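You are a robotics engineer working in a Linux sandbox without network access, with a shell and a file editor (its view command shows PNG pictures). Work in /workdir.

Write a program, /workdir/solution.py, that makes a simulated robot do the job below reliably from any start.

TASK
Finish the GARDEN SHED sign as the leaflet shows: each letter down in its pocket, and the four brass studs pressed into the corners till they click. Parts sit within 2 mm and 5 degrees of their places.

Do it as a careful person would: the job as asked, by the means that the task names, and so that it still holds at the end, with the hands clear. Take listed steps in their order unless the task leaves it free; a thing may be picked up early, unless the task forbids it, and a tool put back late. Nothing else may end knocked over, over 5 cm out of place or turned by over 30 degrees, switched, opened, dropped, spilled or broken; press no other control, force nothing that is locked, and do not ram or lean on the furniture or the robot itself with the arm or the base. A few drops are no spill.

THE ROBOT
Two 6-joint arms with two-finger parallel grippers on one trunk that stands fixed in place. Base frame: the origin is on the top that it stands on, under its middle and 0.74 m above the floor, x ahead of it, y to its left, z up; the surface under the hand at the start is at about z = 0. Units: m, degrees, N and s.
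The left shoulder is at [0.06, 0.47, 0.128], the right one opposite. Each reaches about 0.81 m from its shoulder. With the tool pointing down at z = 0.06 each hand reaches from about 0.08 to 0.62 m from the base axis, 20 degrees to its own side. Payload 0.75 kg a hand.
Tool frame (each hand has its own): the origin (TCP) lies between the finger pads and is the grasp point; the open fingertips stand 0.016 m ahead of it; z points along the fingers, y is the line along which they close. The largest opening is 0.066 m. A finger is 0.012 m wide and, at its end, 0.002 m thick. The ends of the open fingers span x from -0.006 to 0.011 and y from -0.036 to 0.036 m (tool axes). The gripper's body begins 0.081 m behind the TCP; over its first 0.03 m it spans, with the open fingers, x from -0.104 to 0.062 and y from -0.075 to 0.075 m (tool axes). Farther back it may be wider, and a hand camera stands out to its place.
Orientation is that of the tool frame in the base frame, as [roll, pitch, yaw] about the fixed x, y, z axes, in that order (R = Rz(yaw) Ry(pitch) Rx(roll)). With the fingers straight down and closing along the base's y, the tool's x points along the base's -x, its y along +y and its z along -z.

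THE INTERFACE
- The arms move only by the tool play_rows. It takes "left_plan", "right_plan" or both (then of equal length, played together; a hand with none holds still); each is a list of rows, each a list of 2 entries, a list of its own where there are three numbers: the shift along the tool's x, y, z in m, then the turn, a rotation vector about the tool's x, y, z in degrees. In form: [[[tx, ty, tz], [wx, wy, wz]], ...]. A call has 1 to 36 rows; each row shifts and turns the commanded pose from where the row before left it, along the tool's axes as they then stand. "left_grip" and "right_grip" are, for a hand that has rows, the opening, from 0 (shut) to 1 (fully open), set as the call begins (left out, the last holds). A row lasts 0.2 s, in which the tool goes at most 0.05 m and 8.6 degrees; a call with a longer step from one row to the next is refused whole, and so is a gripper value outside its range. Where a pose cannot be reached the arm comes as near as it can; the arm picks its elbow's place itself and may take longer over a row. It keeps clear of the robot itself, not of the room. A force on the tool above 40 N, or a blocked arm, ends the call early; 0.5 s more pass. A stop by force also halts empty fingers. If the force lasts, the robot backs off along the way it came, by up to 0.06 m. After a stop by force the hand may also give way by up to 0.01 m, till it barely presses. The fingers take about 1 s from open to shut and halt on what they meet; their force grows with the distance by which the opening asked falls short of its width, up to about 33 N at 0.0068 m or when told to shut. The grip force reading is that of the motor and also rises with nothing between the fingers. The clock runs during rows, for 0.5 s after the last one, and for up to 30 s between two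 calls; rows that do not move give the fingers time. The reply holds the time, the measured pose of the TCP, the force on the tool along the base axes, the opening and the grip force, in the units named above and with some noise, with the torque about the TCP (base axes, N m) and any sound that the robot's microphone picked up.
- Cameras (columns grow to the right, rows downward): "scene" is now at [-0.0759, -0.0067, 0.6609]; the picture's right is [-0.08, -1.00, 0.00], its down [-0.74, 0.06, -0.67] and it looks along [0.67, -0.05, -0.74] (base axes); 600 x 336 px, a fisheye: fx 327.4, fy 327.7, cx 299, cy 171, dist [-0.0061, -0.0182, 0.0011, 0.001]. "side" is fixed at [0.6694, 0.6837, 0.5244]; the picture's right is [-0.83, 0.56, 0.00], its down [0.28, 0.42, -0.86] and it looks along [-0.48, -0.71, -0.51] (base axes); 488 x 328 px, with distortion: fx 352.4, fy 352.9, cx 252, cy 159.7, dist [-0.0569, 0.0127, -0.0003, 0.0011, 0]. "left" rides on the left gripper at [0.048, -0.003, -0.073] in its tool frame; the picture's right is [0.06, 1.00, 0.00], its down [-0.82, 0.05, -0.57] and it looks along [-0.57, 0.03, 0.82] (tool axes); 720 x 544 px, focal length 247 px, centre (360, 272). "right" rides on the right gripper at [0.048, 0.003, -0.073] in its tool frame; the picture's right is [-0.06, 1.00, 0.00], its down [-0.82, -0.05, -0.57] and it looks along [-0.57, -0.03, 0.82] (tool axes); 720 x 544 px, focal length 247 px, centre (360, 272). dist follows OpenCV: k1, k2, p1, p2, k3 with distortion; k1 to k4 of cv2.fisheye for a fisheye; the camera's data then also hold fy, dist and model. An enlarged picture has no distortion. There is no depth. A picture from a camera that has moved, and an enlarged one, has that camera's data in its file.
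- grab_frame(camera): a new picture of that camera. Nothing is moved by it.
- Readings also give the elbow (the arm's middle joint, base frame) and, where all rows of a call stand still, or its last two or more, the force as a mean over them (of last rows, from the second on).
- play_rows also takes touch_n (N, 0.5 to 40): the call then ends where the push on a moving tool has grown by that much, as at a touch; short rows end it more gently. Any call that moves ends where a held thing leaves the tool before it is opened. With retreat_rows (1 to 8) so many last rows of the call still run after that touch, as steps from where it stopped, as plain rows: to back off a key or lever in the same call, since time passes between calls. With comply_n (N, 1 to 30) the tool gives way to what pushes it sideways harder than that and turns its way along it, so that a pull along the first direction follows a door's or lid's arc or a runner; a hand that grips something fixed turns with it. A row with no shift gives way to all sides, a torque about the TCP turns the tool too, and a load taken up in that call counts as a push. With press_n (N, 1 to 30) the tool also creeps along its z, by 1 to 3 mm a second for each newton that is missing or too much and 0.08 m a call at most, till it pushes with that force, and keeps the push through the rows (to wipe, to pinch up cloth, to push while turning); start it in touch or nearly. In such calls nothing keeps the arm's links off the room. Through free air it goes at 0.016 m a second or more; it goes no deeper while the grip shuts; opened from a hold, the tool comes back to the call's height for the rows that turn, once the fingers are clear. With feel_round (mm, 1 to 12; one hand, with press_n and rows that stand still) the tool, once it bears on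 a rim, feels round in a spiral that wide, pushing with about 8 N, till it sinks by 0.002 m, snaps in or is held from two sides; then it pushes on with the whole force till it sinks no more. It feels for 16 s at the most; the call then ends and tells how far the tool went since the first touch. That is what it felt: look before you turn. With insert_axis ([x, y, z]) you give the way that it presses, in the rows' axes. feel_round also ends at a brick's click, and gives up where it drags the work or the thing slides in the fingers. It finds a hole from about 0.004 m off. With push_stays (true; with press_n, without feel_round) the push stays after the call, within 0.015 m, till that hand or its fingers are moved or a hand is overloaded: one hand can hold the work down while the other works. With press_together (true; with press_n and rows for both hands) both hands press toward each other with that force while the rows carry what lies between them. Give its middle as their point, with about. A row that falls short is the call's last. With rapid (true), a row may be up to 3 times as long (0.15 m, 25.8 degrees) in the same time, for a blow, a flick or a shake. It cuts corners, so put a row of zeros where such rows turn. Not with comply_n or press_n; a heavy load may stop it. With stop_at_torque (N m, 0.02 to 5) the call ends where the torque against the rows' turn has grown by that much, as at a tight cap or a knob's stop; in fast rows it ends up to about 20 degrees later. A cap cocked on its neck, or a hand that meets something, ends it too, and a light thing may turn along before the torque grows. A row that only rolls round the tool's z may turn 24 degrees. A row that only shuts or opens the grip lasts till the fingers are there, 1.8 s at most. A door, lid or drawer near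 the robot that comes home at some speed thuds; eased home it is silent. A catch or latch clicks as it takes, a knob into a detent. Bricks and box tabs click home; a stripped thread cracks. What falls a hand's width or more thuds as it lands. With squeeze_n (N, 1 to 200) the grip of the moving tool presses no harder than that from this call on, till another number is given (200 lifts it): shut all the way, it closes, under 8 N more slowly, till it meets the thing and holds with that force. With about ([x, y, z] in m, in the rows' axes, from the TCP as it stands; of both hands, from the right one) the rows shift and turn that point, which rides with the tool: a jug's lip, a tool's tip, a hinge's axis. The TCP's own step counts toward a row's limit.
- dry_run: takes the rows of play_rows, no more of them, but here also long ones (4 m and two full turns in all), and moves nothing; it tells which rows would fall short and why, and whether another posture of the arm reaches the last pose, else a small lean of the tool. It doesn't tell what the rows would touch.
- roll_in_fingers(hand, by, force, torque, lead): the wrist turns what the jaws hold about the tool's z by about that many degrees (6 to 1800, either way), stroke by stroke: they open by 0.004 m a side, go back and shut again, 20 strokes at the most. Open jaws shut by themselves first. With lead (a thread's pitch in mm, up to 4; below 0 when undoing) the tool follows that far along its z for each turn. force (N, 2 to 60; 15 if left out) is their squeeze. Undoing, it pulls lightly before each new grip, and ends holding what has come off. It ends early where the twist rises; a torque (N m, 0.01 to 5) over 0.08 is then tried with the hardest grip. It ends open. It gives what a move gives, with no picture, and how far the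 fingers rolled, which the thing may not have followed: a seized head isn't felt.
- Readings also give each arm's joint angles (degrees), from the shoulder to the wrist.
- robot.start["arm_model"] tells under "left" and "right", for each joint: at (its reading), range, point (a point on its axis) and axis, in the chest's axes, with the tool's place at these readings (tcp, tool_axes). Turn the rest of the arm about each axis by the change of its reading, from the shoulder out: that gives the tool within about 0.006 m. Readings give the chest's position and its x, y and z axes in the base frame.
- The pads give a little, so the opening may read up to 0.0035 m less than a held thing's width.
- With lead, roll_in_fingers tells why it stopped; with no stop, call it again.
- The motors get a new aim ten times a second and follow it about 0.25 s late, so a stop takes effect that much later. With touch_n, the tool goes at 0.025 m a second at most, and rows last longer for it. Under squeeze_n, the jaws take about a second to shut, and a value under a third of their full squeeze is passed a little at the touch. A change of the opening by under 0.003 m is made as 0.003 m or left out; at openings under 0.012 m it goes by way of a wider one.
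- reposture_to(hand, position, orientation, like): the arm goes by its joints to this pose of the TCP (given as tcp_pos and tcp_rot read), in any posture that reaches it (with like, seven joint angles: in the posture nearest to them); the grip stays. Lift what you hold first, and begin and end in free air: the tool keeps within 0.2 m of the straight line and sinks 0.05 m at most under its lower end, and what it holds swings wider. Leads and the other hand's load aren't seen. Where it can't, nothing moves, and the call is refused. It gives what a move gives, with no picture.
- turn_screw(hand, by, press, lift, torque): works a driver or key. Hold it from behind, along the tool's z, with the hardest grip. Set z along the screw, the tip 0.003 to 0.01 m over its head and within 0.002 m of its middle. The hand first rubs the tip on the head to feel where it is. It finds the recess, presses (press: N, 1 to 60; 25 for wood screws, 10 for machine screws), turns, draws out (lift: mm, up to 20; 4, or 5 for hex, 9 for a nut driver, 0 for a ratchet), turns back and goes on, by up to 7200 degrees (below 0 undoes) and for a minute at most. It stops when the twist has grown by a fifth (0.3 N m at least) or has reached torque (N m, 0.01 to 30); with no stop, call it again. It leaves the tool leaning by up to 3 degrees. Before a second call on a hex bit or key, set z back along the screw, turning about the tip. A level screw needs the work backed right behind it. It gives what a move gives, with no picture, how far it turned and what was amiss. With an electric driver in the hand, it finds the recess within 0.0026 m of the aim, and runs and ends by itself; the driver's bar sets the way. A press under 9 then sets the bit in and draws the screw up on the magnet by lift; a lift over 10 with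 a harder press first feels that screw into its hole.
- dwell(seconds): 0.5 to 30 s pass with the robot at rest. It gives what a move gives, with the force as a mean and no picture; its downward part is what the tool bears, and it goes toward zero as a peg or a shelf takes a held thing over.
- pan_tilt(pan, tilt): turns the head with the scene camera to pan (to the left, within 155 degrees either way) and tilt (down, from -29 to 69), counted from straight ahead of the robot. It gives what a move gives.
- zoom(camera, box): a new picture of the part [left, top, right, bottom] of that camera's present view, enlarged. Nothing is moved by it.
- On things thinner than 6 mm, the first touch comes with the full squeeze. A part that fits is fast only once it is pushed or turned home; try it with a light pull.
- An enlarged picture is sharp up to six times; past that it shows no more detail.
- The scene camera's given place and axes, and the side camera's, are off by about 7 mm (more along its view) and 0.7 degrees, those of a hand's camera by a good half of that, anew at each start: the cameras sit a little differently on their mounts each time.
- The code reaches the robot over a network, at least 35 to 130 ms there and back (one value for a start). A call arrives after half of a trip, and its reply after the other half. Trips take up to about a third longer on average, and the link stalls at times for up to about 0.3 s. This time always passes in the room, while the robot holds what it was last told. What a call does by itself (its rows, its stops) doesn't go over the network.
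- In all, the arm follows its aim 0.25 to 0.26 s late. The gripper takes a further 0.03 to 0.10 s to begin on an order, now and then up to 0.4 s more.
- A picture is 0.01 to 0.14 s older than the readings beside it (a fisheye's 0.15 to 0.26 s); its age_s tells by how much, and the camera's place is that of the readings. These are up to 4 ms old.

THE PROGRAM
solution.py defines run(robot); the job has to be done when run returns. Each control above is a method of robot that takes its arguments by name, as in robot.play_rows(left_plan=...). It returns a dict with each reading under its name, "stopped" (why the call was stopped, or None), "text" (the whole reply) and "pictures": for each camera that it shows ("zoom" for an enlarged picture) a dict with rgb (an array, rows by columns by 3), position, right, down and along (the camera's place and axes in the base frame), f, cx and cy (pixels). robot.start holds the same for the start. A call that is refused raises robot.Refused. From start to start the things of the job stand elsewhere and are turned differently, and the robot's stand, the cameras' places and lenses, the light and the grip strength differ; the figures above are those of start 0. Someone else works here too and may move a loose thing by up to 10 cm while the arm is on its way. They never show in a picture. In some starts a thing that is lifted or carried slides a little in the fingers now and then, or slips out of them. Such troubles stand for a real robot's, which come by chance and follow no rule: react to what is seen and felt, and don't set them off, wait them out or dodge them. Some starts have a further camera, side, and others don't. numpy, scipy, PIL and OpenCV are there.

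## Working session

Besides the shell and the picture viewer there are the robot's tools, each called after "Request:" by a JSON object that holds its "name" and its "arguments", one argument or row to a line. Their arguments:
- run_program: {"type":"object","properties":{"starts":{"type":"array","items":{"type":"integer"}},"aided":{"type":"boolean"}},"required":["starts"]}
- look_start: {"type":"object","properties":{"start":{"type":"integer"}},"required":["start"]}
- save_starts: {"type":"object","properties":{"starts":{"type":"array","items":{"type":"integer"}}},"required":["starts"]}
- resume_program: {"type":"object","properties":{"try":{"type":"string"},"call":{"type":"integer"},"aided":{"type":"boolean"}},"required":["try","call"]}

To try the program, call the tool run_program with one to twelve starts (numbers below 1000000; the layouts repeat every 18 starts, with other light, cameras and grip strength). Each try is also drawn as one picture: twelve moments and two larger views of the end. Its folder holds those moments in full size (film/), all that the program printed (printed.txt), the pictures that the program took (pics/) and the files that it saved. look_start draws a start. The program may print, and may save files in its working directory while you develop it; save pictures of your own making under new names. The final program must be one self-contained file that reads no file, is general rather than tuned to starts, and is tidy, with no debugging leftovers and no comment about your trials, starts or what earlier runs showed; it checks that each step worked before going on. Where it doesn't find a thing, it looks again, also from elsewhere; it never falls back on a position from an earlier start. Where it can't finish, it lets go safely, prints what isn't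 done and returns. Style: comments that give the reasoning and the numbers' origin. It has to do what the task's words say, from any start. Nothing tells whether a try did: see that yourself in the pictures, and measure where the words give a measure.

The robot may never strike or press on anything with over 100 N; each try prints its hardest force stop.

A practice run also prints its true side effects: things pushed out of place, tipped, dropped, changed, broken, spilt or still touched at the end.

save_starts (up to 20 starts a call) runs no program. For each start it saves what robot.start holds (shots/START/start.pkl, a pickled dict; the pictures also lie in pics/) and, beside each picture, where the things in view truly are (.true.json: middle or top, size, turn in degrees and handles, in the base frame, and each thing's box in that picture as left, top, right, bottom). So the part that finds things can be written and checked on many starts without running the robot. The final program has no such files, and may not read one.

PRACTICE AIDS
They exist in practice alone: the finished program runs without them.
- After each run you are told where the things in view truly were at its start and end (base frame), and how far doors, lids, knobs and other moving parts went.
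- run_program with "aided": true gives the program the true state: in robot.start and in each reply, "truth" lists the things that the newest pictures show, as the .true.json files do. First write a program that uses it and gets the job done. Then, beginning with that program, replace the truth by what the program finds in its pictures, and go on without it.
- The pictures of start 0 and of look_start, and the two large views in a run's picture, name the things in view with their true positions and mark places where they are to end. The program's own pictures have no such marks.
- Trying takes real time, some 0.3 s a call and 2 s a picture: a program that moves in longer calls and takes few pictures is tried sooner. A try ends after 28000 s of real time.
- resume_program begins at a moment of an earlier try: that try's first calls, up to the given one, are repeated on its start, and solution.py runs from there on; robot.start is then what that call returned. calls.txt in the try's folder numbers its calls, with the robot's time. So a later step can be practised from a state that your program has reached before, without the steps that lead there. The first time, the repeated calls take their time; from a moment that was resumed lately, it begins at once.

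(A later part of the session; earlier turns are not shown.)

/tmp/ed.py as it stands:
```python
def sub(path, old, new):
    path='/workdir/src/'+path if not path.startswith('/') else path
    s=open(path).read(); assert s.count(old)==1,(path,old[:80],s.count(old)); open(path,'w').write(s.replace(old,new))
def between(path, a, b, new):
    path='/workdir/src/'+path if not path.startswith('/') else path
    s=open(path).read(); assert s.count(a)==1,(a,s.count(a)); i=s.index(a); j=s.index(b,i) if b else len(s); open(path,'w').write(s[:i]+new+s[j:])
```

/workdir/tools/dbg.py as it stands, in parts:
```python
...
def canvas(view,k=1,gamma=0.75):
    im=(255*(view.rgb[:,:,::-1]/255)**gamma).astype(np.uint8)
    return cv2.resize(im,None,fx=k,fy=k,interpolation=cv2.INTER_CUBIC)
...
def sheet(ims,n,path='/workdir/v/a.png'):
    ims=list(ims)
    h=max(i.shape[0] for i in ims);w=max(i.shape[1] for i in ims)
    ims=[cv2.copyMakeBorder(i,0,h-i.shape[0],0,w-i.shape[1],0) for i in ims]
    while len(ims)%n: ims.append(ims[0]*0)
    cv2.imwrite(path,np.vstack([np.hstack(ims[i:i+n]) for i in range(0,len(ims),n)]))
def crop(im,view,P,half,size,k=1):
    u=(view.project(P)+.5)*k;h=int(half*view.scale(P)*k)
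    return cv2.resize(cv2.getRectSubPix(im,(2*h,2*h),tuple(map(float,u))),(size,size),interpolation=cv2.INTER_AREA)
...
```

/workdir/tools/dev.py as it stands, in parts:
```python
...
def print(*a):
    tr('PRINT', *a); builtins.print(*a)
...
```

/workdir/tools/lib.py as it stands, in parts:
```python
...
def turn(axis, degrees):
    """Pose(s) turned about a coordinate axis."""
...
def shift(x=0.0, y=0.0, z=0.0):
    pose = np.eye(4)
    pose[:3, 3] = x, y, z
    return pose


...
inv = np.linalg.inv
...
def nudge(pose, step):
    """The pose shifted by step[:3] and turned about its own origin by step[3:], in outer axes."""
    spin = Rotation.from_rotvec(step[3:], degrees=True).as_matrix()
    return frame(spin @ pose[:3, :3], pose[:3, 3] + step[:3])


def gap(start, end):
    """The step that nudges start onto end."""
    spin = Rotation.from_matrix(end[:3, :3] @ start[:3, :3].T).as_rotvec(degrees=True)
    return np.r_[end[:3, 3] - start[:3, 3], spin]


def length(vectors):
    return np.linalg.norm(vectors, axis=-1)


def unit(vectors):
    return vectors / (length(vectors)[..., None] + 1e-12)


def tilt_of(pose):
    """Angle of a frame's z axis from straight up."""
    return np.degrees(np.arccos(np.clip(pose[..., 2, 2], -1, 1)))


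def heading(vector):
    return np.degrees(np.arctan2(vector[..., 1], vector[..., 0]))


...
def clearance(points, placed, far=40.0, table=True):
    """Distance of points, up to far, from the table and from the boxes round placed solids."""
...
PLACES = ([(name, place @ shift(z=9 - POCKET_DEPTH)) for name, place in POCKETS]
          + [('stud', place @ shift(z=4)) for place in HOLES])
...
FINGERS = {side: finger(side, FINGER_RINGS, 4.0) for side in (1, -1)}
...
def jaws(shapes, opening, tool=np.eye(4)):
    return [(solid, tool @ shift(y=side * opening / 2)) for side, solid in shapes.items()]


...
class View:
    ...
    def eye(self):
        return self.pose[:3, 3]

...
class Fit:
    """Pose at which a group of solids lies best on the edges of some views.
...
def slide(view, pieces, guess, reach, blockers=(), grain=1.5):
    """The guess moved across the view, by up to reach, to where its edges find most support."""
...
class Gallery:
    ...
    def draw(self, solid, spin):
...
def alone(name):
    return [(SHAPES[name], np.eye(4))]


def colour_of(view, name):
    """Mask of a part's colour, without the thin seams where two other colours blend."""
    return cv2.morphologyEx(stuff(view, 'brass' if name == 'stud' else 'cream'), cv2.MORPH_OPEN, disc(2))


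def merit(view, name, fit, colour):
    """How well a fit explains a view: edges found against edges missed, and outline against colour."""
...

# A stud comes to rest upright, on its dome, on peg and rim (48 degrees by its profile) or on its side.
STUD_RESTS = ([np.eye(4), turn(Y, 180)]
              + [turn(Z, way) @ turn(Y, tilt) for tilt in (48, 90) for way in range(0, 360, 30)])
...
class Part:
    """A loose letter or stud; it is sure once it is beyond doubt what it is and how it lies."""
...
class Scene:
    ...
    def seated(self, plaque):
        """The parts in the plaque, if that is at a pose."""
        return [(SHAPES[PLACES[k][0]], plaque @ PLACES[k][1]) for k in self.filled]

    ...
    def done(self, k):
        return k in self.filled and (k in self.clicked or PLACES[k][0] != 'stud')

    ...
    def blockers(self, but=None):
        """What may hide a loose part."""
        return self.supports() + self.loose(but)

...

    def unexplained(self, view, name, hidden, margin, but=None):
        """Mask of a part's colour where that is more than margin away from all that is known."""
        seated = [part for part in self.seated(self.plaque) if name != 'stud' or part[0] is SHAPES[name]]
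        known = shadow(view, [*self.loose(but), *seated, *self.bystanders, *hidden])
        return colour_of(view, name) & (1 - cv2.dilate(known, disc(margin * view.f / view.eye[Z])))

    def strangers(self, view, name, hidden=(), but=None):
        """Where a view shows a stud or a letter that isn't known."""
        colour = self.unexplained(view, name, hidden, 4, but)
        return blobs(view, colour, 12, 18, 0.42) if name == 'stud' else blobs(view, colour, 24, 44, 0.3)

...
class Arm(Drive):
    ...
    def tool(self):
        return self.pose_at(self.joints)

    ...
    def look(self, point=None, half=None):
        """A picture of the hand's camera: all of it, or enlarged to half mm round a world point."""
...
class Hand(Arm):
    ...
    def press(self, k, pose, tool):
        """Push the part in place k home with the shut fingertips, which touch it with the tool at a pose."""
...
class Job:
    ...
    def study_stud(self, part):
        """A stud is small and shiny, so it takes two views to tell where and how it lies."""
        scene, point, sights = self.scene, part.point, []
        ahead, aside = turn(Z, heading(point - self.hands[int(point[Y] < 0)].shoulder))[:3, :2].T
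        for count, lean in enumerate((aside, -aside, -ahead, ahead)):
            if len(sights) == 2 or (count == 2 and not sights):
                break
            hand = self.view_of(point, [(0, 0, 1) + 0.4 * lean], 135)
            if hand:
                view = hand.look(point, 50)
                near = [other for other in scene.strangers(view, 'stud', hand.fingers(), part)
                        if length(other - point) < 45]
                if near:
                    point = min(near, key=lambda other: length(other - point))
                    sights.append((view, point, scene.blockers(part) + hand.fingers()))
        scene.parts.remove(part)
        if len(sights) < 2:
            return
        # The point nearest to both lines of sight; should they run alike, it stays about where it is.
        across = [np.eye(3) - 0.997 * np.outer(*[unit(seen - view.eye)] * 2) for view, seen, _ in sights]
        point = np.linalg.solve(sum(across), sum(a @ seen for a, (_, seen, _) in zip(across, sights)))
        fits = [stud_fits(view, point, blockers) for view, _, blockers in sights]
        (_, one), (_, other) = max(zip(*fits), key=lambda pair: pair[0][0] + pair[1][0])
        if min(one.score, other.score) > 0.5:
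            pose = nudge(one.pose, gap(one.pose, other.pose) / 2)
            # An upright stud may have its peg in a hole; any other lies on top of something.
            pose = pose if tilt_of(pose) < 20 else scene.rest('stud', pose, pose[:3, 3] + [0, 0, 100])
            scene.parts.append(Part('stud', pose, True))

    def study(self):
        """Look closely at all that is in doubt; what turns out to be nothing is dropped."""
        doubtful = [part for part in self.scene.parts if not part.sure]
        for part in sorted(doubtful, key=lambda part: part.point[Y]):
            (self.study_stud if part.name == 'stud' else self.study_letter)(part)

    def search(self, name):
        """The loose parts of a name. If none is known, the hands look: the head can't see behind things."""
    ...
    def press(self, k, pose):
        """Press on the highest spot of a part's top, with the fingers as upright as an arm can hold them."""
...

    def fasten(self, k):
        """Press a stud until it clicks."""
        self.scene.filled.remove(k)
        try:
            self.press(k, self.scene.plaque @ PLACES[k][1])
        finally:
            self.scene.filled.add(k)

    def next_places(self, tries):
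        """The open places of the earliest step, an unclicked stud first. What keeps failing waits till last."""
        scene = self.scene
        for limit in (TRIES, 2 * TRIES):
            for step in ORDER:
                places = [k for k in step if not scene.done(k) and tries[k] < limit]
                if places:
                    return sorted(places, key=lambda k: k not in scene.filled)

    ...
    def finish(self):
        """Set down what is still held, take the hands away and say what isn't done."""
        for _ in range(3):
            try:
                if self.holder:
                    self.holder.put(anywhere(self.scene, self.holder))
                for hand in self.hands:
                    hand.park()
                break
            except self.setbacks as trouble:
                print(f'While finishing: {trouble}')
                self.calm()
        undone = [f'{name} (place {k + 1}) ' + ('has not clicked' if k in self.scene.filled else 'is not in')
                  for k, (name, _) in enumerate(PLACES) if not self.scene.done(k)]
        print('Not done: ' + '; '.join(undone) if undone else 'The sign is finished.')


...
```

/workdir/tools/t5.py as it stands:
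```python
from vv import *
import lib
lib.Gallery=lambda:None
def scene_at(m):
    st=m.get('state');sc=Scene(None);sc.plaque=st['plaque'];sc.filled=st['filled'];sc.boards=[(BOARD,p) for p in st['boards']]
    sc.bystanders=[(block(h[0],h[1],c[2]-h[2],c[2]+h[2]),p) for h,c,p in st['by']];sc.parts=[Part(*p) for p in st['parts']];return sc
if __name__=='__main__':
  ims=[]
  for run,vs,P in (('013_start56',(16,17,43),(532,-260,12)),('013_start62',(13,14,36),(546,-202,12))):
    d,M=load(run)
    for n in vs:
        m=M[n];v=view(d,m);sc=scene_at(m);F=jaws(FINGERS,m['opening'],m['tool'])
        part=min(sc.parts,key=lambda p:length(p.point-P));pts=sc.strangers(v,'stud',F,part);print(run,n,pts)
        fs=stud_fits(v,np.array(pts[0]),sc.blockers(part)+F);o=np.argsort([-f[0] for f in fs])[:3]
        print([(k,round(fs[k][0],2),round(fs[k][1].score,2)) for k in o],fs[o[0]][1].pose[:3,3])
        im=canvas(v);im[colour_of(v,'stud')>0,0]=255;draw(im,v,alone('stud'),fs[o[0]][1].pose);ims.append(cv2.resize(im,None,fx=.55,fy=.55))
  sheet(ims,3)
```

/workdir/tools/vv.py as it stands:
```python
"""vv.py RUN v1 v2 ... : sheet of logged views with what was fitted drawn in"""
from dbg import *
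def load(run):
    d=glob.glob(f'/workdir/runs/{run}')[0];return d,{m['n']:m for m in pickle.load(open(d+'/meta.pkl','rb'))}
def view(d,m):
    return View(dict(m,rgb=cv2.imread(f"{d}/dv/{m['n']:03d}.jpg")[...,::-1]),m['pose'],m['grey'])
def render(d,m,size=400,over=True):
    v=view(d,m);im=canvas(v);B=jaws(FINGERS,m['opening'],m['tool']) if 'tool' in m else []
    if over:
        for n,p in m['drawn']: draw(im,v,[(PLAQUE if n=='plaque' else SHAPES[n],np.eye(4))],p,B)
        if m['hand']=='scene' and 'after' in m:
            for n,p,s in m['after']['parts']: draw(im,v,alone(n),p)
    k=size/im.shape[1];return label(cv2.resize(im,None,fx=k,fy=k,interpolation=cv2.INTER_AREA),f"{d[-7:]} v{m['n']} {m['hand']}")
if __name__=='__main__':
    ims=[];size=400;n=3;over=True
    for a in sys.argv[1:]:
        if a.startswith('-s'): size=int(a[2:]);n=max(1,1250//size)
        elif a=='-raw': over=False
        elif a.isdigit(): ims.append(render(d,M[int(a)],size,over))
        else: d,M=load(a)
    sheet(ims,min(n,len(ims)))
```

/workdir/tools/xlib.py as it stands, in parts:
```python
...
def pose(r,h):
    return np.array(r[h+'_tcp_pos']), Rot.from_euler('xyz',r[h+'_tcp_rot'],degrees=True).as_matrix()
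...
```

```bash
cd /workdir && awk '$1>=408 && $1<=470' runs/021_start1005/trace.txt | cut -c1-190; python tools/vv.py -s410 021_start1005 139 140 141 143 145 147
```

```text
 412    568 v132 SURVEY [311.9 35.0 27.0 t0 az0 h-25] filled 10 new: stud?[238.0 54.0 12.0 t0 az0 h0] gone: [] real 813
 418    588 v134 STUDY stud [238.0 54.0 12.0 t0 az0 h0] -> stud[226.2 51.1 45.6 t90 az-171 h-118](truly brass  [-4.17  1.91 -7.56] t144 y-5.0)
 418    588 v134   route stud [479.1 -355.4 8.1 t180 az111 h-178] cost 7.90 right 18.0 lean 38
 418    588 v134   route stud [481.0 -203.3 24.9 t180 az63 h-180] cost 7.82 right 18.0 lean 38
 418    588 v134   route stud [547.4 318.9 8.0 t180 az-115 h179] cost 7.87 left 18.0 lean 38
 418    588 v134   route stud [226.2 51.1 45.6 t90 az-171 h-118] cost 3.09 left 18.0 lean 18
 418    588 v134 TAKE left stud [226.2 51.1 45.6 t90 az-171 h-81] q [-75.  17. 103.  19.  50. -96.] room [6.82]
 422    604 v135     refit stud 0.55 n94 [-3.74 -0.89 -5.58 -0.06  0.1  -4.73]
 422    604 v135 PRINT Trying again: the stud is not where it was
 428    609 v136 SURVEY [311.9 35.0 27.0 t0 az0 h-25] filled 10 new: stud?[238.0 54.0 12.0 t0 az0 h0] gone: [] real 856
 432    620 v138 STUDY stud [238.0 54.0 12.0 t0 az0 h0] -> stud[225.0 49.8 47.1 t48 az98 h98](truly brass  [-3.04  3.23 -9.08] t144 y-5.0)
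 432    620 v138   route stud [479.1 -355.4 8.1 t180 az111 h-178] cost 7.90 right 18.0 lean 38
 432    620 v138   route stud [481.0 -203.3 24.9 t180 az63 h-180] cost 7.82 right 18.0 lean 38
 432    620 v138   route stud [547.4 318.9 8.0 t180 az-115 h179] cost 7.87 left 18.0 lean 38
 432    620 v138   route stud [225.0 49.8 47.1 t48 az98 h98] cost 0.78 left 18.0 lean 25
 432    620 v138 TAKE left stud [225.0 49.8 47.1 t48 az98 h98] q [-66.  11. 113. -12.  32.  25.] room [10.5]
 434    631 v139     refit stud 0.92 n73 [-0.17  0.92 -8.83  0.56  0.11 -0.95]
 438    636 v139       move 30 err [-0.28  1.25 -0.7 ] F [-2.1  5.2  1.7]
 439    637 v139       grip 0 16.5
 441    639 v140     refit stud 0.94 n41 [ 0.36 -1.82 -2.05  1.44  0.49  0.11]
 441    639 v140     held changed [-0.92  0.13  2.61  0.22  1.49 -0.22]
 441    639 v140   taken w 16.5 vs plan [-1.66  0.13  2.25  0.47  1.06 -0.04]
 441    639 v140 INSERT left stud 12 lean 21 q [-69.  23.  96. -24.  62. -82.]
 443    644 v141     refit stud 0.96 n53 [-0.04  0.02  0.11  0.43 -0.45 -0.22]
 444    644 v142     plaque [ 0.13 -0.5   0.68  0.08 -0.14 -0.02] rel [ 1.68  0.78 28.3   0.72 -0.36 -0.2 ] F [-0.4 -1.   2.2]
 446    647 v142       move 25 err [-0.09  0.47 -1.58] F [-0.2 -1.2  1.9]
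 447    648 v142       move 25 err [-0.9   0.39 -0.61] F [0.6 0.2 3. ]
 448    649 v142       move 25 err [0.8  0.28 0.59] F [-0.4  1.1  1.4]
 449    650 v142       move 25 err [0.11 1.07 0.11] F [-0.8  1.   1.3]
 450    651 v142       move 25 err [ 0.01  1.27 -0.1 ] F [-0.9  4.4  1.4]
 451    653 v142       move 15 err [-0.97  0.96  2.01] F [ 1.  -0.2  6.2]
 452    653 v143     refit stud 0.95 n39 [-0.13 -0.05  0.39 -0.42  0.79  0.19]
 453    653 v144     plaque [-0.34 -0.21 -0.05 -0.   -0.12 -0.04] rel [-1.1   0.52  3.33 -0.98  0.72  0.48] F [ 1.  -0.2  6.2]
 454    655 v144       move 15 err [-0.49 -0.9   4.64] F [ 2.1  1.6 13.2]
 455    656 v144       grip 24.0 23.7
 457    658 v145     refit stud 0.98 n57 [-0.16 -0.11  4.62 -0.16  0.04 -0.01]
 458    658 v146     plaque [ 0.12  0.21 -0.06 -0.01  0.01  0.09] rel [-0.22 -0.18  4.65 -0.15 -0.04 -0.09] F [-1.3  0.3 -3.7]
 458    658 v146   IN proud 4.7 snapped False
 458    658 v146 PRESS left 12 lean 0 q [-79.  24.  91.   1.  65. -79.]
 460    661 v147     refit stud 0.67 n55 [-0.98 -0.52  2.87 -0.17  0.25 -0.01]
 462    664 v147       move 25 err [-0.03 -0.37  0.75] F [-0.2 -2.   5.4]
 463    666 v147       move 20 err [ 0.28 -2.58  7.04] F [ 0.4 -3.4 13.8]
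 464    667 v147       bear [-0.1  -0.31  0.01] F [ 0.7 -3.  16.6]
 465    668 v147       bear [ 0.21  0.69 -0.09] F [-0.9  0.8 23.6]
 466    669 v147       bear [-0. -0. -0.] F [ 0.7 -0.9 23.7]
 467    670 v147       bear [0.  0.1 0. ] F [ 1.5 -3.2 31.2]
 468    671 v147       bear [0. 0. 0.] F [-0.1 -2.3 33.3]
 469    673 v147   pressed False
```

View /workdir/v/a.png

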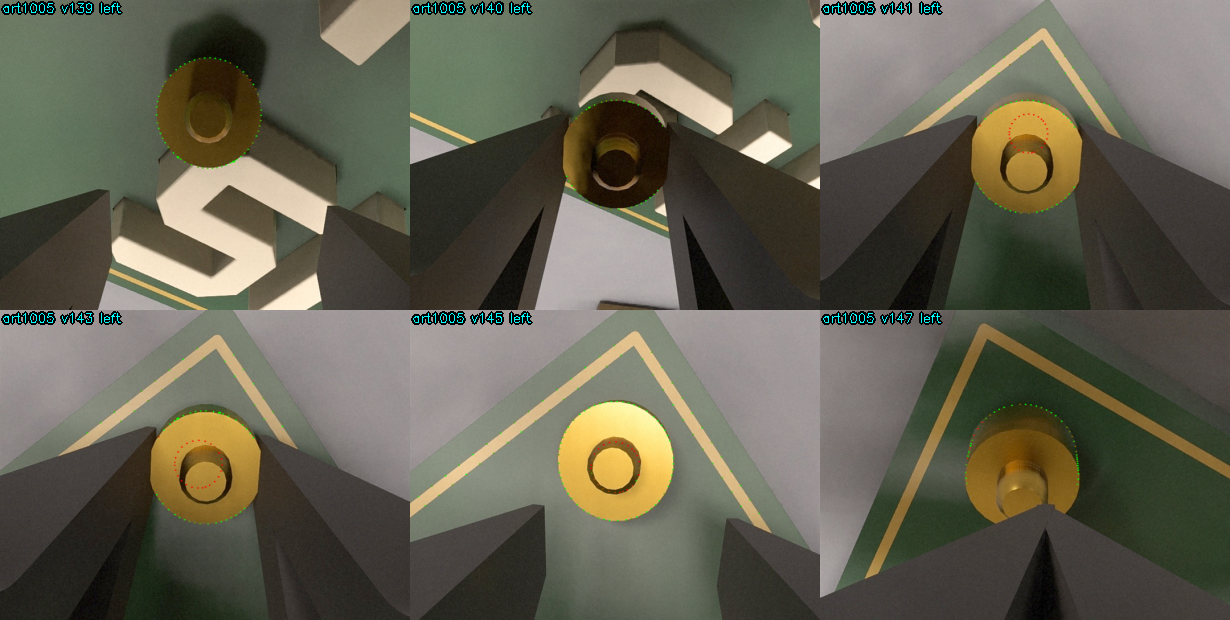

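```bash
cd /workdir && grep -E "DROP|STUDY|PRINT|TAKE|refit stud|grip 0" runs/021_start1004/trace.txt | awk '$1>560' | cut -c1-190 | head -36; grep -E "STUDY" runs/021_start1004/trace.txt | awk '$1>560 {print $3}' | head -4
```

```text
 564    801 v171 TAKE left stud [494.9 197.8 20.3 t0 az138 h109] q [ -32.   35.   75.   -1.   70. -143.] room [1.3]
 566    810 v172     refit stud 0.97 n50 [ 0.17  0.25 -0.37  0.02 -0.03  0.23]
 570    815 v172       grip 0 16.6
 572    817 v173     refit stud 0.81 n41 [-0.08  0.05 -0.41  0.06  0.8   0.49]
 574    824 v174     refit stud 0.97 n42 [-0.39 -0.22  1.17 -0.38 -0.33 -0.31]
 582    837 v176 STUDY stud [130.0 0.0 10.5 t0 az0 h24] -> stud[129.6 0.5 8.1 t0 az109 h1](truly brass  [-8.55 -9.5   0.88] t0 y-176.0)
 582    837 v176 TAKE right stud [129.6 0.5 8.1 t0 az109 h151] q [ 83.  30.  87.  -3.  64. 109.] room [6.1]
 586    851 v177     refit stud 0.96 n73 [ 0.08 -1.38 -0.11 -0.06 -0.07  0.85]
 590    856 v177       grip 0 16.8
 592    858 v178     refit stud 0.98 n43 [-0.17  0.02  1.29 -0.81  0.52  0.21]
 593    862 v178 DROP stud [293.6 -24.5 73.2 t1 az65 h123]
 595    864 v178       grip 0 0.0
 595    864 v178 PRINT Trying again: forced slip
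 607    885 v182 STUDY stud [324.0 -30.0 12.0 t0 az0 h0] -> stud[309.8 -29.9 47.4 t48 az91 h91](truly brass  [-10.79  -6.06  -8.41] t116 y-18.0)
 607    885 v182 TAKE right stud [309.8 -29.9 47.4 t48 az91 h91] q [ 65.  46.  52. -11.  98. 151.] room [5.98]
 609    894 v183     refit stud 0.65 n73 [-1.68  5.19  0.46 -0.    0.04 -3.28]
 614    900 v183       grip 0 0.0
 614    900 v183 PRINT Trying again: the fingers did not close on the stud as they should
 626    922 v186 STUDY stud [324.0 -30.0 12.0 t0 az0 h0] -> stud[308.1 -30.0 47.4 t48 az-4 h-4](truly brass  [-9.1  -6.05 -8.43] t117 y-28.0)
 626    922 v186 TAKE right stud [308.1 -30.0 47.4 t48 az-4 h176] q [  53.   43.   59.   18.   93. -127.] room [5.47]
 628    927 v187     refit stud 0.24 n72 [ 3.53 -0.26 -2.69 -0.06  0.13  3.8 ]
 628    927 v187 PRINT Trying again: the stud is not where it was
 638    947 v190 STUDY stud [324.0 -32.0 12.0 t0 az0 h0] -> stud[308.3 -30.4 47.4 t48 az-60 h-60](truly brass  [-9.29 -5.61 -8.35] t117 y-28.0)
 638    947 v190 TAKE right stud [308.3 -30.4 47.4 t48 az-60 h-60] q [ 52.  27.  88.  25.  59. -84.] room [5.39]
 640    952 v191     refit stud 0.43 n73 [ 0.96 -2.18 -3.24 -0.09 -0.08 -1.84]
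 640    952 v191 PRINT Trying again: the stud is not where it was
 650    968 v194 STUDY stud [326.0 -32.0 12.0 t0 az0 h0] -> stud[308.6 -29.8 47.4 t48 az173 h173](truly brass  [-9.6  -6.18 -8.44] t117 y-28.0)
 650    968 v194 TAKE right stud [308.6 -29.8 47.4 t48 az173 h173] q [ 73.  29.  86. -32.  64. -91.] room [5.47]
 652    975 v195     refit stud 0.59 n75 [-1.14 -0.24 -6.39  0.14  0.06 -2.27]
 652    975 v195 PRINT Trying again: the stud is not where it was
 662    994 v198 STUDY stud [324.0 -32.0 12.0 t0 az0 h0] -> stud[308.4 -29.7 47.3 t48 az175 h175](truly brass  [-9.38 -6.31 -8.32] t117 y-28.0)
 662    994 v198 TAKE right stud [308.4 -29.7 47.3 t48 az175 h175] q [ 72.  28.  86. -31.  63.  86.] room [5.35]
 664   1003 v199     refit stud 0.57 n73 [-3.88 -0.06 -4.45 -0.09 -0.15 -3.16]
 664   1003 v199 PRINT Trying again: the stud is not where it was
 674   1020 v202 STUDY stud [324.0 -30.0 12.0 t0 az0 h0] -> stud[308.3 -29.8 47.5 t48 az-61 h-61](truly brass  [-9.26 -6.21 -8.45] t117 y-28.0)
 674   1020 v202 TAKE right stud [308.3 -29.8 47.5 t48 az-61 h119] q [52. 27. 89. 25. 59. 95.] room [5.49]
v176
v182
v186
v190
```

```bash
cd /workdir && cat > tools/t23.py <<'EOF'
"""replay stud studies with usual and odd rests"""
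from t5 import *
import re
ODD=[turn(Z,w)@turn(Y,t) for t in (22,70,115,138,160) for w in range(0,360,30 if 40<t<150 else 60)]
def fits_for(view,point,blockers,rests,tilt):
    colour=colour_of(view,'stud');found=[]
    for rest in rests:
        guess=shift(*point)@rest
        start=slide(view,alone('stud'),guess,3.5,blockers,grain=0.7)[0]
        fit=Fit([view],alone('stud'),guess,[4,4,4,tilt,tilt,15],0.8,blockers,start)
        found.append((merit(view,'stud',fit,colour),fit))
    return found
out=[]
for d in sorted(glob.glob('/workdir/runs/021_*'))[int(sys.argv[1])::2]:
    _,M=load(d.split('/')[-1]);last=0;cnt=0
    for l in open(d+'/trace.txt'):
        n=int(re.search(r'v(\d+)',l)[1]) if re.search(r' v(\d+)',l) else last
        r=re.search(r'STUDY stud \[(\S+) (\S+) (\S+) .*-> stud\[(\S+) (\S+) (\S+) t(\d+).*truly brass +\[(.*)\] t(\S+) y',l)
        if r:
            cnt+=1
            if cnt>16: break
            P=np.array([float(r[k]) for k in (1,2,3)]);sights=[];point=P
            for k in range(last+1,n+1):
                m=M[k]
                if 'tool' not in m: continue
                v=view(d,m);sc=scene_at(m);F=jaws(FINGERS,m['opening'],m['tool']);part=min(sc.parts,key=lambda p:length(p.point-P))
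                near=[o for o in sc.strangers(v,'stud',F,part) if length(o-point)<45]
                if near: point=min(near,key=lambda o:length(o-point));sights.append((v,point,sc.blockers(part)+F))
            if len(sights)==2:
                sc.parts.remove(part)
                across=[np.eye(3)-0.997*np.outer(*[unit(s-v.eye)]*2) for v,s,_ in sights]
                point=np.linalg.solve(sum(across),sum(a@s for a,(_,s,_) in zip(across,sights)))
                row=[]
                for rests,tilt in ((STUD_RESTS,1),(ODD,6)):
                    fs=[fits_for(v,point,b,rests,tilt) for v,_,b in sights]
                    (a,one),(b,two)=max(zip(*fs),key=lambda p:p[0][0]+p[1][0]);pose=nudge(one.pose,gap(one.pose,two.pose)/2)
                    row.append(f"m{a+b:5.2f} s{one.score:.2f}/{two.score:.2f} t{tilt_of(pose):3.0f} az{heading(pose[:3,2]):4.0f} z{pose[2,3]:4.1f} r{sc.rest('stud',pose,pose[:3,3]+[0,0,100])[2,3]-pose[2,3]:4.1f}")
                print(d[-4:],n,'true t',r[9],'|',' | '.join(row),f"| c{clearance(point,sc.seated(sc.plaque),table=False):.0f} pz{point[2]:.0f}",flush=True)
        last=n
EOF
(OMP_NUM_THREADS=1 timeout 560 python tools/t23.py 0 > /tmp/a0 2>&1 & OMP_NUM_THREADS=1 timeout 560 python tools/t23.py 1 > /tmp/a1 2>&1; wait); cat /tmp/a0 /tmp/a1 > /tmp/studs.txt; wc -l /tmp/studs.txt; python - <<'EOF'
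import re,numpy as np
rows=[]
for l in open('/tmp/studs.txt'):
    r=re.search(r'true t (\S+) \| m *(\S+) s(\S+)/(\S+) t *(\d+).* r *(\S+) \| m *(\S+) .* c(\S+) pz',l)
    if not r: print(l);continue
    t,m,s1,s2,tu,rs,mo,c=map(float,r.groups());rows.append((t,m,min(s1,s2),tu,rs,mo,c))
    if mo>m-0.03 or abs(t-tu)>8 or c<14: print(l.strip())
a=np.array(rows);ok=abs(a[:,0]-a[:,3])<8
print('usual',ok.sum(),'odd-usual merit',np.percentile((a[:,5]-a[:,1])[ok],[5,50,90,100]),'rest',np.percentile(a[ok&(a[:,3]>20),4],[0,5,50,95,100]))
EOF
```

```text
76 /tmp/studs.txt
1005 16 true t 0 | m 0.02 s0.76/0.74 t 48 az  40 z17.9 r 8.5 | m-0.00 s0.73/0.87 t 23 az 121 z17.8 r10.0 | c40 pz16
1005 134 true t 144 | m-0.28 s0.61/0.72 t 90 az-158 z34.5 r10.0 | m 0.23 s0.83/0.81 t143 az -79 z35.9 r 7.7 | c6 pz35
1005 138 true t 144 | m-0.06 s0.81/0.70 t 48 az  99 z36.7 r10.5 | m 0.63 s0.85/0.90 t144 az -81 z36.4 r 8.2 | c4 pz39
1010 158 true t 162 | m 0.48 s0.79/0.82 t180 az  80 z 7.4 r 0.5 | m 0.33 s0.90/0.91 t 17 az-109 z 2.8 r 8.0 | c40 pz9
Traceback (most recent call last):

  File "/workdir/tools/t23.py", line 26, in <module>

    v=view(d,m);sc=scene_at(m);F=jaws(FINGERS,m['opening'],m['tool']);part=min(sc.parts,key=lambda p:length(p.point-P))

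                                                                           ~~~^^^^^^^^^^^^^^^^^^^^^^^^^^^^^^^^^^^^^^^^^

ValueError: min() iterable argument is empty

1004 182 true t 116 | m-0.39 s0.84/0.58 t 48 az  89 z31.7 r15.7 | m 0.53 s0.92/0.86 t117 az -10 z36.3 r11.5 | c-6 pz32
1004 186 true t 117 | m 0.07 s0.85/0.81 t 48 az  -7 z38.2 r 9.0 | m 0.51 s0.89/0.91 t117 az -10 z37.0 r11.0 | c-4 pz34
1004 190 true t 117 | m 0.01 s0.93/0.86 t 48 az 174 z36.7 r10.7 | m 0.65 s0.92/0.92 t117 az -10 z37.3 r10.5 | c-1 pz37
1004 194 true t 117 | m 0.01 s0.84/0.87 t 48 az 173 z36.1 r11.2 | m 0.61 s0.87/0.84 t117 az -10 z36.9 r11.0 | c-5 pz33
1004 202 true t 117 | m-0.10 s0.79/0.61 t 48 az  35 z38.9 r 8.5 | m 0.59 s0.92/0.92 t117 az -10 z37.3 r10.5 | c1 pz39
1004 206 true t 117 | m-0.11 s0.91/0.85 t 48 az 175 z38.3 r 9.0 | m 0.45 s0.89/0.83 t117 az -10 z37.7 r10.0 | c0 pz38
1004 210 true t 116 | m-0.31 s0.88/0.89 t 48 az 173 z37.1 r10.2 | m 0.28 s0.86/0.90 t117 az  -7 z37.5 r10.5 | c-2 pz36
1004 214 true t 116 | m 0.01 s0.83/0.79 t 90 az  -2 z32.9 r14.0 | m 0.49 s0.82/0.86 t116 az  -8 z36.5 r11.2 | c-7 pz31
1004 218 true t 116 | m 0.16 s0.81/0.82 t 90 az  -2 z36.3 r10.7 | m 0.41 s0.79/0.85 t116 az  -7 z36.4 r11.5 | c-6 pz32
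1004 222 true t 116 | m 0.01 s0.93/0.86 t 48 az 175 z36.5 r10.7 | m 0.68 s0.92/0.89 t117 az  -8 z37.1 r10.7 | c-0 pz38
1009 16 true t 0 | m 0.26 s0.92/0.92 t  0 az-127 z18.8 r 8.7 | m 0.25 s0.79/0.89 t 22 az 123 z20.9 r 7.0 | c40 pz23
Traceback (most recent call last):

  File "/workdir/tools/t23.py", line 26, in <module>

    v=view(d,m);sc=scene_at(m);F=jaws(FINGERS,m['opening'],m['tool']);part=min(sc.parts,key=lambda p:length(p.point-P))

                                                                           ~~~^^^^^^^^^^^^^^^^^^^^^^^^^^^^^^^^^^^^^^^^^

ValueError: min() iterable argument is empty

usual 52 odd-usual merit [-0.56  -0.28  -0.092 -0.01 ] rest [-2.  -0.7  2.5  4.2  4.7]
```

```bash
cd /tmp && cat > e32.py <<'EOF'
from ed import *
between('d_recognise.py',"# A stud comes to rest upright",None,'''# Left to itself a stud rests upright, on its dome, on peg and rim (48 degrees by its profile) or on
# its side. Caught on a letter it may lean at any angle between. Each way as (tilt, turn, is it free).
STUD_RESTS = [(tilt, way, tilt in (0, 48, 90, 180)) for tilt in (0, 22, 48, 70, 90, 115, 138, 160, 180)
              for way in range(0, 360, 360 if tilt % 180 == 0 else 30)]


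def stud_fits(view, point, blockers):
    """For each way that a stud rests, its fit near a point and that fit's merit."""
    colour = colour_of(view, 'stud')
    found = []
    for tilt, way, free in STUD_RESTS:
        guess, doubt = shift(*point) @ turn(Z, way) @ turn(Y, tilt), 1 if free else 6
        start = slide(view, alone('stud'), guess, 3.5, blockers, grain=0.7)[0]
        fit = Fit([view], alone('stud'), guess, [4, 4, 4, doubt, doubt, 15], 0.8, blockers, start)
        found.append((merit(view, 'stud', fit, colour), fit))
    return found
''')
between('i_job.py',"        # The point nearest to both lines of sight","    def study(self):",'''        # The point nearest to both lines of sight; should they run alike, it stays about where it is.
        across = [np.eye(3) - 0.997 * np.outer(*[unit(seen - view.eye)] * 2) for view, seen, _ in sights]
        point = np.linalg.solve(sum(across), sum(a @ seen for a, (_, seen, _) in zip(across, sights)))
        if (pose := scene.stud_from(*(stud_fits(view, point, hidden) for view, _, hidden in sights))) is not None:
            scene.parts.append(Part('stud', pose, True))

''')
sub('i_job.py','''        if len(sights) < 2:
            return
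''','''        if len(sights) < 2:
            return
''')
sub('e_scene.py',"    def unexplained(",'''    def stud_from(self, firsts, seconds):
        """The likeliest pose of a stud from its fits in two views; None if it doesn't look like a stud."""
        options = []
        for (tilt, _, free), (value, one), (worth, other) in zip(STUD_RESTS, firsts, seconds):
            if min(one.score, other.score) > 0.5:
                pose, cost = nudge(one.pose, gap(one.pose, other.pose) / 2), 0 if free else 0.15
                # An upright stud may have its peg in a hole; any other that lies free lies on top of
                # something, and two views tell that height to within 5.
                if free and tilt:
                    rested = self.rest('stud', pose, pose[:3, 3] + [0, 0, 100])
                    pose, cost = (rested, 0) if abs(rested[Z, 3] - pose[Z, 3]) < 6.5 else (pose, 0.15)
                options.append((value + worth - cost, pose))
        return max(options, key=lambda option: option[0], default=(0, None))[1]

    def unexplained(''')
between('i_job.py',"    def fasten(","    def next_places(",'''    def fasten(self, k):
        """Press a stud until it clicks. One that doesn't counts as loose, and so gets a fresh look."""
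        self.scene.filled.remove(k)
        try:
            self.press(k, self.scene.plaque @ PLACES[k][1])
        finally:
            self.scene.filled |= self.scene.clicked & {k}

''')
sub('i_job.py','''        undone = [f'{name} (place {k + 1}) ' + ('has not clicked' if k in self.scene.filled else 'is not in')
                  for k, (name, _) in enumerate(PLACES) if not self.scene.done(k)]
        print('Not done: ' + '; '.join(undone) if undone else 'The sign is finished.')
''','''        undone = [f'{name} (place {k + 1})' for k, (name, _) in enumerate(PLACES) if not self.scene.done(k)]
        print('Not done, still to go home: ' + ', '.join(undone) if undone else 'The sign is finished.')
''')
EOF
python e32.py; cd /workdir; tools/build.sh; awk 'length>118' tools/lib.py
cat > tools/t24.py <<'EOF'
"""replay stud studies with the present code"""
from t5 import *
import re
for d in sorted(glob.glob('/workdir/runs/021_*')+glob.glob('/workdir/runs/020_start1??'))[int(sys.argv[1])::2]:
    _,M=load(d.split('/')[-1]);last=0;cnt=0
    for l in open(d+'/trace.txt'):
        n=int(re.search(r'v(\d+)',l)[1]) if re.search(r' v(\d+)',l) else last
        r=re.search(r'STUDY stud \[(\S+) (\S+) (\S+) .*-> stud\[(\S+) (\S+) (\S+) t(\d+) az(\S+).*truly brass +\[(.*)\] t(\S+) y',l)
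        if r:
            cnt+=1
            if cnt>12: break
            P=np.array([float(r[k]) for k in (1,2,3)]);sights=[];point=P
            for k in range(last+1,n+1):
                m=M[k]
                if 'tool' not in m or not m['state']['parts']: continue
                v=view(d,m);sc=scene_at(m);F=jaws(FINGERS,m['opening'],m['tool']);part=min(sc.parts,key=lambda p:length(p.point-P))
                if length(part.point-P)>1: continue
                near=[o for o in sc.strangers(v,'stud',F,part) if length(o-point)<45]
                if near: point=min(near,key=lambda o:length(o-point));sights.append((v,point,sc.blockers(part)+F));keep=sc,part
            if len(sights)==2:
                sc,part=keep;sc.parts.remove(part);t0=time.time()
                across=[np.eye(3)-0.997*np.outer(*[unit(s-v.eye)]*2) for v,s,_ in sights]
                point=np.linalg.solve(sum(across),sum(a@s for a,(_,s,_) in zip(across,sights)))
                pose=sc.stud_from(*(stud_fits(v,point,b) for v,_,b in sights))
                tz=float(r[6])+float(r[9].split()[2])
                print(d[-4:],n,'true',r[10],f'z{tz:.0f}','was',r[7],r[8],r[6],'now',*((round(tilt_of(pose)),round(float(heading(pose[:3,2]))),round(pose[2,3],1)) if pose is not None else (-1,0,0)),f'{time.time()-t0:.0f}s',flush=True)
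        last=n
EOF
(OMP_NUM_THREADS=1 timeout 570 python tools/t24.py 0 > /tmp/a0 2>&1 & OMP_NUM_THREADS=1 timeout 570 python tools/t24.py 1 > /tmp/a1 2>&1; wait); cat /tmp/a0 /tmp/a1 > /tmp/studs.txt; wc -l /tmp/studs.txt; awk '{d=$4-$11; e=$7-$11; z=$9-$13; if (d*d>36 || e*e>36 || z*z>4) print}' /tmp/studs.txt; awk '{print $NF}' /tmp/studs.txt | sort | uniq -c
```

```text
109 /tmp/studs.txt
1004 182 true 116 z39 was 48 91 47.4 now 117 -10 36.3 7s
1004 186 true 117 z39 was 48 -4 47.4 now 117 -10 37.0 7s
1004 190 true 117 z39 was 48 -60 47.4 now 117 -10 37.3 7s
1004 194 true 117 z39 was 48 173 47.4 now 117 -10 36.9 7s
1004 202 true 117 z39 was 48 -61 47.5 now 117 -10 37.3 7s
1004 206 true 117 z39 was 48 175 47.3 now 117 -10 37.7 7s
1005 16 true 0 z20 was 180 63 24.9 now 48 40 17.9 5s
1005 134 true 144 z38 was 90 -171 45.6 now 143 -79 35.9 7s
1005 138 true 144 z38 was 48 98 47.1 now 144 -81 36.4 8s
1010 158 true 162 z13 was 180 122 8.1 now 180 80 7.9 6s
     11 4s
     65 5s
     23 6s
      8 7s
      2 8s
```

```bash
cd /workdir && cat > tools/t25.py <<'EOF'
from t5 import *
d,M=load('021_start1005');ims=[];P=np.array([481,-203,20.3]);S=[]
for k in (15,16):
    m=M[k];v=view(d,m);sc=scene_at(m);F=jaws(FINGERS,m['opening'],m['tool']);part=min(sc.parts,key=lambda p:length(p.point-P))
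    pt=min(sc.strangers(v,'stud',F,part),key=lambda o:length(o-P));S.append((v,pt,sc.blockers(part)+F))
across=[np.eye(3)-0.997*np.outer(*[unit(s-v.eye)]*2) for v,s,_ in S]
point=np.linalg.solve(sum(across),sum(a@s for a,(_,s,_) in zip(across,S)));print(point)
fs=[stud_fits(v,point,b) for v,_,b in S]
tot=np.array([a[0]+b[0] for a,b in zip(*fs)]);o=list(np.argsort(-tot)[:4])+[0,len(tot)-1]
for i in o: print(STUD_RESTS[i],[(round(float(f[i][0]),2),round(float(f[i][1].score),2),f[i][1].count,f[i][1].pose[:3,3]) for f in fs])
for (v,_,b),f in zip(S,fs):
    im=canvas(v);ims.append(crop(im,v,point,25,300))
    im=canvas(v);im[colour_of(v,'stud')>0,0]=255;ims.append(crop(im,v,point,25,300))
    for i in (0,o[0]):
        im=canvas(v);draw(im,v,alone('stud'),f[i][1].pose);ims.append(crop(im,v,point,25,300))
sheet(ims,4)
EOF
python tools/t25.py
```

```text
[ 481.74 -205.81   15.81]
(48, 30, True) [(0.01, 0.76, 55, array([ 481.47, -204.14,   18.64])), (0.01, 0.74, 56, array([ 480.29, -202.11,   17.07]))]
(22, 120, False) [(-0.1, 0.73, 57, array([ 481.94, -204.73,   18.3 ])), (0.09, 0.87, 49, array([ 480.41, -202.34,   17.36]))]
(48, 330, True) [(-0.12, 0.64, 71, array([ 481.28, -204.14,   18.68])), (-0.01, 0.67, 74, array([ 481.21, -202.76,   20.14]))]
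(48, 150, True) [(0.01, 0.69, 59, array([ 481.69, -204.46,   17.98])), (-0.15, 0.65, 73, array([ 481.58, -203.26,   19.37]))]
(0, 0, True) [(0.11, 0.88, 45, array([ 481.41, -204.07,   18.62])), (-0.66, 0.5, 40, array([ 482.44, -204.17,   14.91]))]
(180, 0, True) [(0.11, 0.69, 142, array([ 481.31, -203.92,   19.07])), (-0.31, 0.59, 136, array([ 481.24, -203.31,   16.3 ]))]
```

View /workdir/v/a.png

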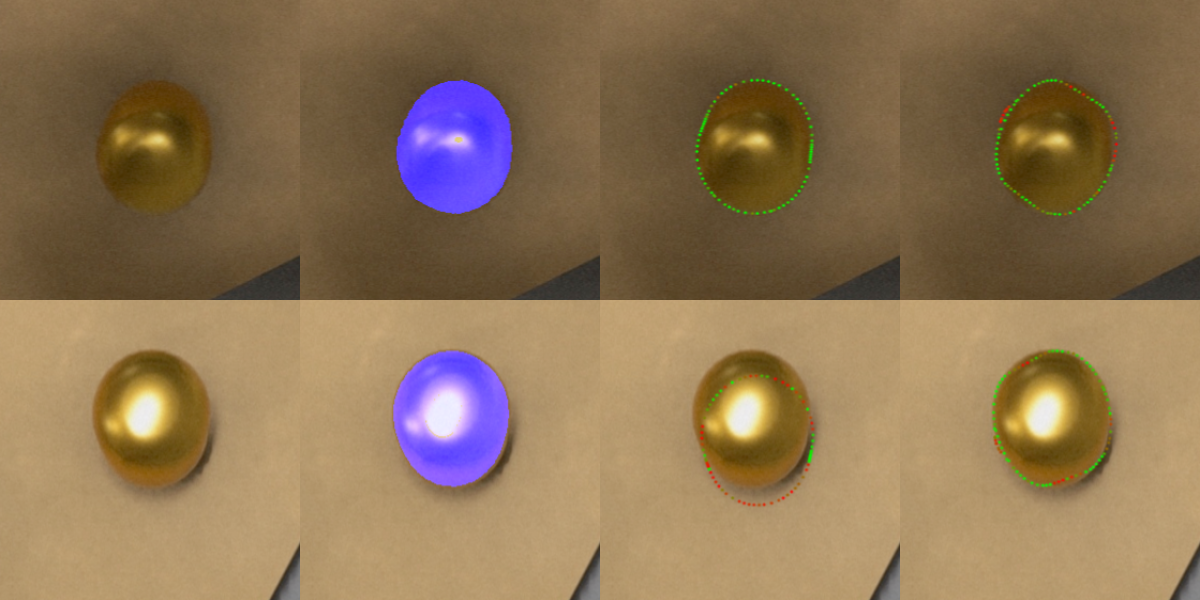

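```bash
cd /tmp && cat > e33.py <<'EOF'
from ed import *
between('d_recognise.py',"def stud_fits(",None,'''def stud_fits(view, point, seen, blockers):
    """For each way that a stud rests, its fit near a point and that fit's merit.

    Edges alone may lead onto its shadow, so each fit also starts on the line of sight to its colour.
    """
    colour, ray = colour_of(view, 'stud'), unit(seen - view.eye)
    found = []
    for tilt, way, free in STUD_RESTS:
        rest, doubt = turn(Z, way) @ turn(Y, tilt), 1 if free else 6
        guess = shift(*point) @ rest
        starts = (slide(view, alone('stud'), guess, 3.5, blockers, grain=0.7)[0],
                  shift(*view.eye + ray * length(point - view.eye)) @ rest @ shift(z=-1))
        fits = [Fit([view], alone('stud'), guess, [4, 4, 4, doubt, doubt, 15], 0.8, blockers, start)
                for start in starts]
        found.append(max(((merit(view, 'stud', fit, colour), fit) for fit in fits), key=lambda pair: pair[0]))
    return found
''')
sub('i_job.py','''        if (pose := scene.stud_from(*(stud_fits(view, point, hidden) for view, _, hidden in sights))) is not None:
''','''        pose = scene.stud_from(*(stud_fits(view, point, seen, blockers) for view, seen, blockers in sights))
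        if pose is not None:
''')
EOF
python e33.py; cd /workdir; tools/build.sh; sed -i 's/stud_fits(v,point,b) for v,_,b in sights/stud_fits(v,point,s,b) for v,s,b in sights/' tools/t24.py
(OMP_NUM_THREADS=1 timeout 570 python tools/t24.py 0 > /tmp/a0 2>&1 & OMP_NUM_THREADS=1 timeout 570 python tools/t24.py 1 > /tmp/a1 2>&1; wait); cat /tmp/a0 /tmp/a1 > /tmp/studs2.txt; wc -l /tmp/studs2.txt; awk '{d=$4-$11; e=$7-$11; z=$9-$13; a=($8-$12+540)%360-180; if (d*d>36 || e*e>36 || z*z>4 || ($4>10 && $4<170 && a*a>100)) print}' /tmp/studs2.txt; awk '{print $NF}' /tmp/studs2.txt | sort | uniq -c
```

```text
99 /tmp/studs2.txt
1004 182 true 116 z39 was 48 91 47.4 now 117 -10 36.3 13s
1004 186 true 117 z39 was 48 -4 47.4 now 117 -10 37.0 11s
1004 190 true 117 z39 was 48 -60 47.4 now 117 -10 37.3 11s
1004 194 true 117 z39 was 48 173 47.4 now 117 -10 37.0 13s
1004 202 true 117 z39 was 48 -61 47.5 now 117 -10 37.3 11s
1004 206 true 117 z39 was 48 175 47.3 now 117 -10 37.7 12s
t123 16 true 0 z20 was 0 46 20.0 now 180 138 25.0 10s
1005 16 true 0 z20 was 180 63 24.9 now 48 38 17.5 9s
1005 134 true 144 z38 was 90 -171 45.6 now 143 -79 35.9 11s
1005 138 true 144 z38 was 48 98 47.1 now 144 -81 36.4 14s
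1010 158 true 162 z13 was 180 122 8.1 now 180 79 7.9 8s
     11 10s
      7 11s
      1 12s
      4 13s
      1 14s
     25 8s
     50 9s
```

```bash
cd /workdir && cat > tools/t26.py <<'EOF'
"""held stud at hover: the pose as believed against the other ways round"""
from t5 import *
import re
for d in sorted(glob.glob('/workdir/runs/021_*')+glob.glob('/workdir/runs/020_start1??'))[int(sys.argv[1])::2]:
    _,M=load(d.split('/')[-1]);out=[]
    for l in open(d+'/trace.txt'):
        r=re.search(r'v(\d+) +(INSERT|PUT) \w+ stud',l)
        if not r: continue
        m=M.get(int(r[1])+1)
        if not m or 'tool' not in m or not m['drawn'] or m['drawn'][0][0]!='stud': continue
        v=view(d,m);sc=scene_at(m);tool=m['tool'];hidden=sc.blockers()+jaws(FINGERS,m['opening'],tool);pose=m['drawn'][0][1]
        col=colour_of(v,'stud');fits=[Fit([v],alone('stud'),pose,[3,3,3,5,5,5],1,hidden)]
        pivot=tool@shift(*(inv(tool)@pose)[:3,3]);P=list(range(-180,180,20))
        for pitch in P:
            g=pivot@turn(Y,pitch)@inv(pivot)@pose
            fits.append(Fit([v],alone('stud'),g,[4,4,4,8,8,8],1.5,hidden,slide(v,alone('stud'),g,10,hidden,1)[0]))
        me=[merit(v,'stud',f,col) for f in fits];ang=[np.degrees(np.arccos(np.clip(f.pose[:3,2]@pose[:3,2],-1,1))) for f in fits]
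        i=max((i for i in range(len(fits)) if ang[i]>12),key=lambda i:me[i])
        out.append(f"{r[2][0]}{m['n']}:{me[i]-me[0]:+.2f}@{ang[i]:.0f}")
    print(d[-4:],' '.join(out),flush=True)
EOF
(OMP_NUM_THREADS=1 timeout 570 python tools/t26.py 0 > /tmp/b0 2>&1 & OMP_NUM_THREADS=1 timeout 570 python tools/t26.py 1 > /tmp/b1 2>&1; wait); cat /tmp/b0 /tmp/b1
```

```text
t105 I135:+0.02@99 I145:+0.02@14 P155:-0.13@166 P160:-0.13@22 I165:+0.02@46 P175:-0.09@163 P180:+0.03@97 I185:-0.01@98
t124 I153:+0.00@97 P163:-0.25@43 I168:-0.03@14 P180:-0.19@19 P185:+0.00@92 I190:+0.00@47 P200:-0.19@180 P205:-0.00@98 I210:-0.04@57
t141 I137:+0.01@99 I147:-0.02@37 P157:-0.15@177 P162:-0.10@22 I167:-0.02@56 P177:-0.05@166 P182:+0.02@97 I187:-0.04@46
1002 I150:-0.01@58 I160:-0.01@12 P175:-0.10@24 P185:-0.17@82 P190:+0.00@176 P195:-0.25@46 I200:-0.00@178 P210:-0.23@49 P215:-0.26@45 I220:+0.01@99
1004 I154:-0.01@58 I164:-0.00@69 P174:+0.01@35 P314:-0.19@175 P319:+0.02@96 I324:+0.01@95
1006 I182:-0.01@98 P194:-0.25@42 I199:+0.00@97 P209:-0.13@163 P214:-0.00@97 I219:+0.04@46 P229:-0.16@179 P234:+0.00@98 I239:-0.00@99
1009 I158:-0.06@56 I168:-0.04@40 I178:+0.02@16 P188:-0.11@163 P193:+0.01@96 I198:+0.04@46
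1011 I189:+0.04@38 P199:-0.01@79 I204:-0.00@98 P214:-0.12@179 P219:-0.11@23 I224:+0.01@15 P234:-0.16@179 P239:+0.02@95 I244:+0.01@99
1014 I158:+0.01@39 I168:+0.00@12 P178:-0.09@163 P183:+0.03@96 I188:+0.01@99 P232:-0.36@43 I237:-0.02@96
t123 I154:+0.01@97 I164:+0.00@36 P174:-0.17@173 P179:-0.12@19 I184:+0.00@39 P194:-0.09@164 P199:+0.01@97 I204:-0.00@43
t125 I161:-0.02@60 I171:-0.01@100 I187:-0.02@12 P197:-0.11@179 P202:+0.01@97 I207:-0.01@98
1001 I176:+0.01@36 P190:-0.12@22 I195:+0.02@98 P205:-0.15@164 P210:-0.15@21 I215:-0.01@12 P225:-0.07@164 P230:-0.01@79 I235:+0.00@97
1003 I191:+0.00@70 I201:+0.05@41 I211:+0.03@14 P221:-0.30@42 I226:+0.00@101
1005 I141:+0.11@177 P169:+0.01@15 I171:-0.02@15 P183:-0.10@175 P193:+0.02@97 P204:-0.15@176 P209:+0.02@95 I214:-0.01@97
1007 I152:-0.01@58 I164:-0.01@99 I176:+0.02@35 P186:-0.19@177 P191:-0.09@22 I196:-0.00@98
1010 I161:+0.03@35 P171:-0.10@21 I177:+0.01@100 P187:-0.15@163 P192:+0.01@97 I197:+0.01@42 P207:-0.03@175 P222:-0.19@31 P227:-0.23@42 I232:+0.01@99
1013 I166:+0.01@96 I176:+0.02@98 I186:+0.00@36 P196:-0.04@13 I201:-0.02@43
```

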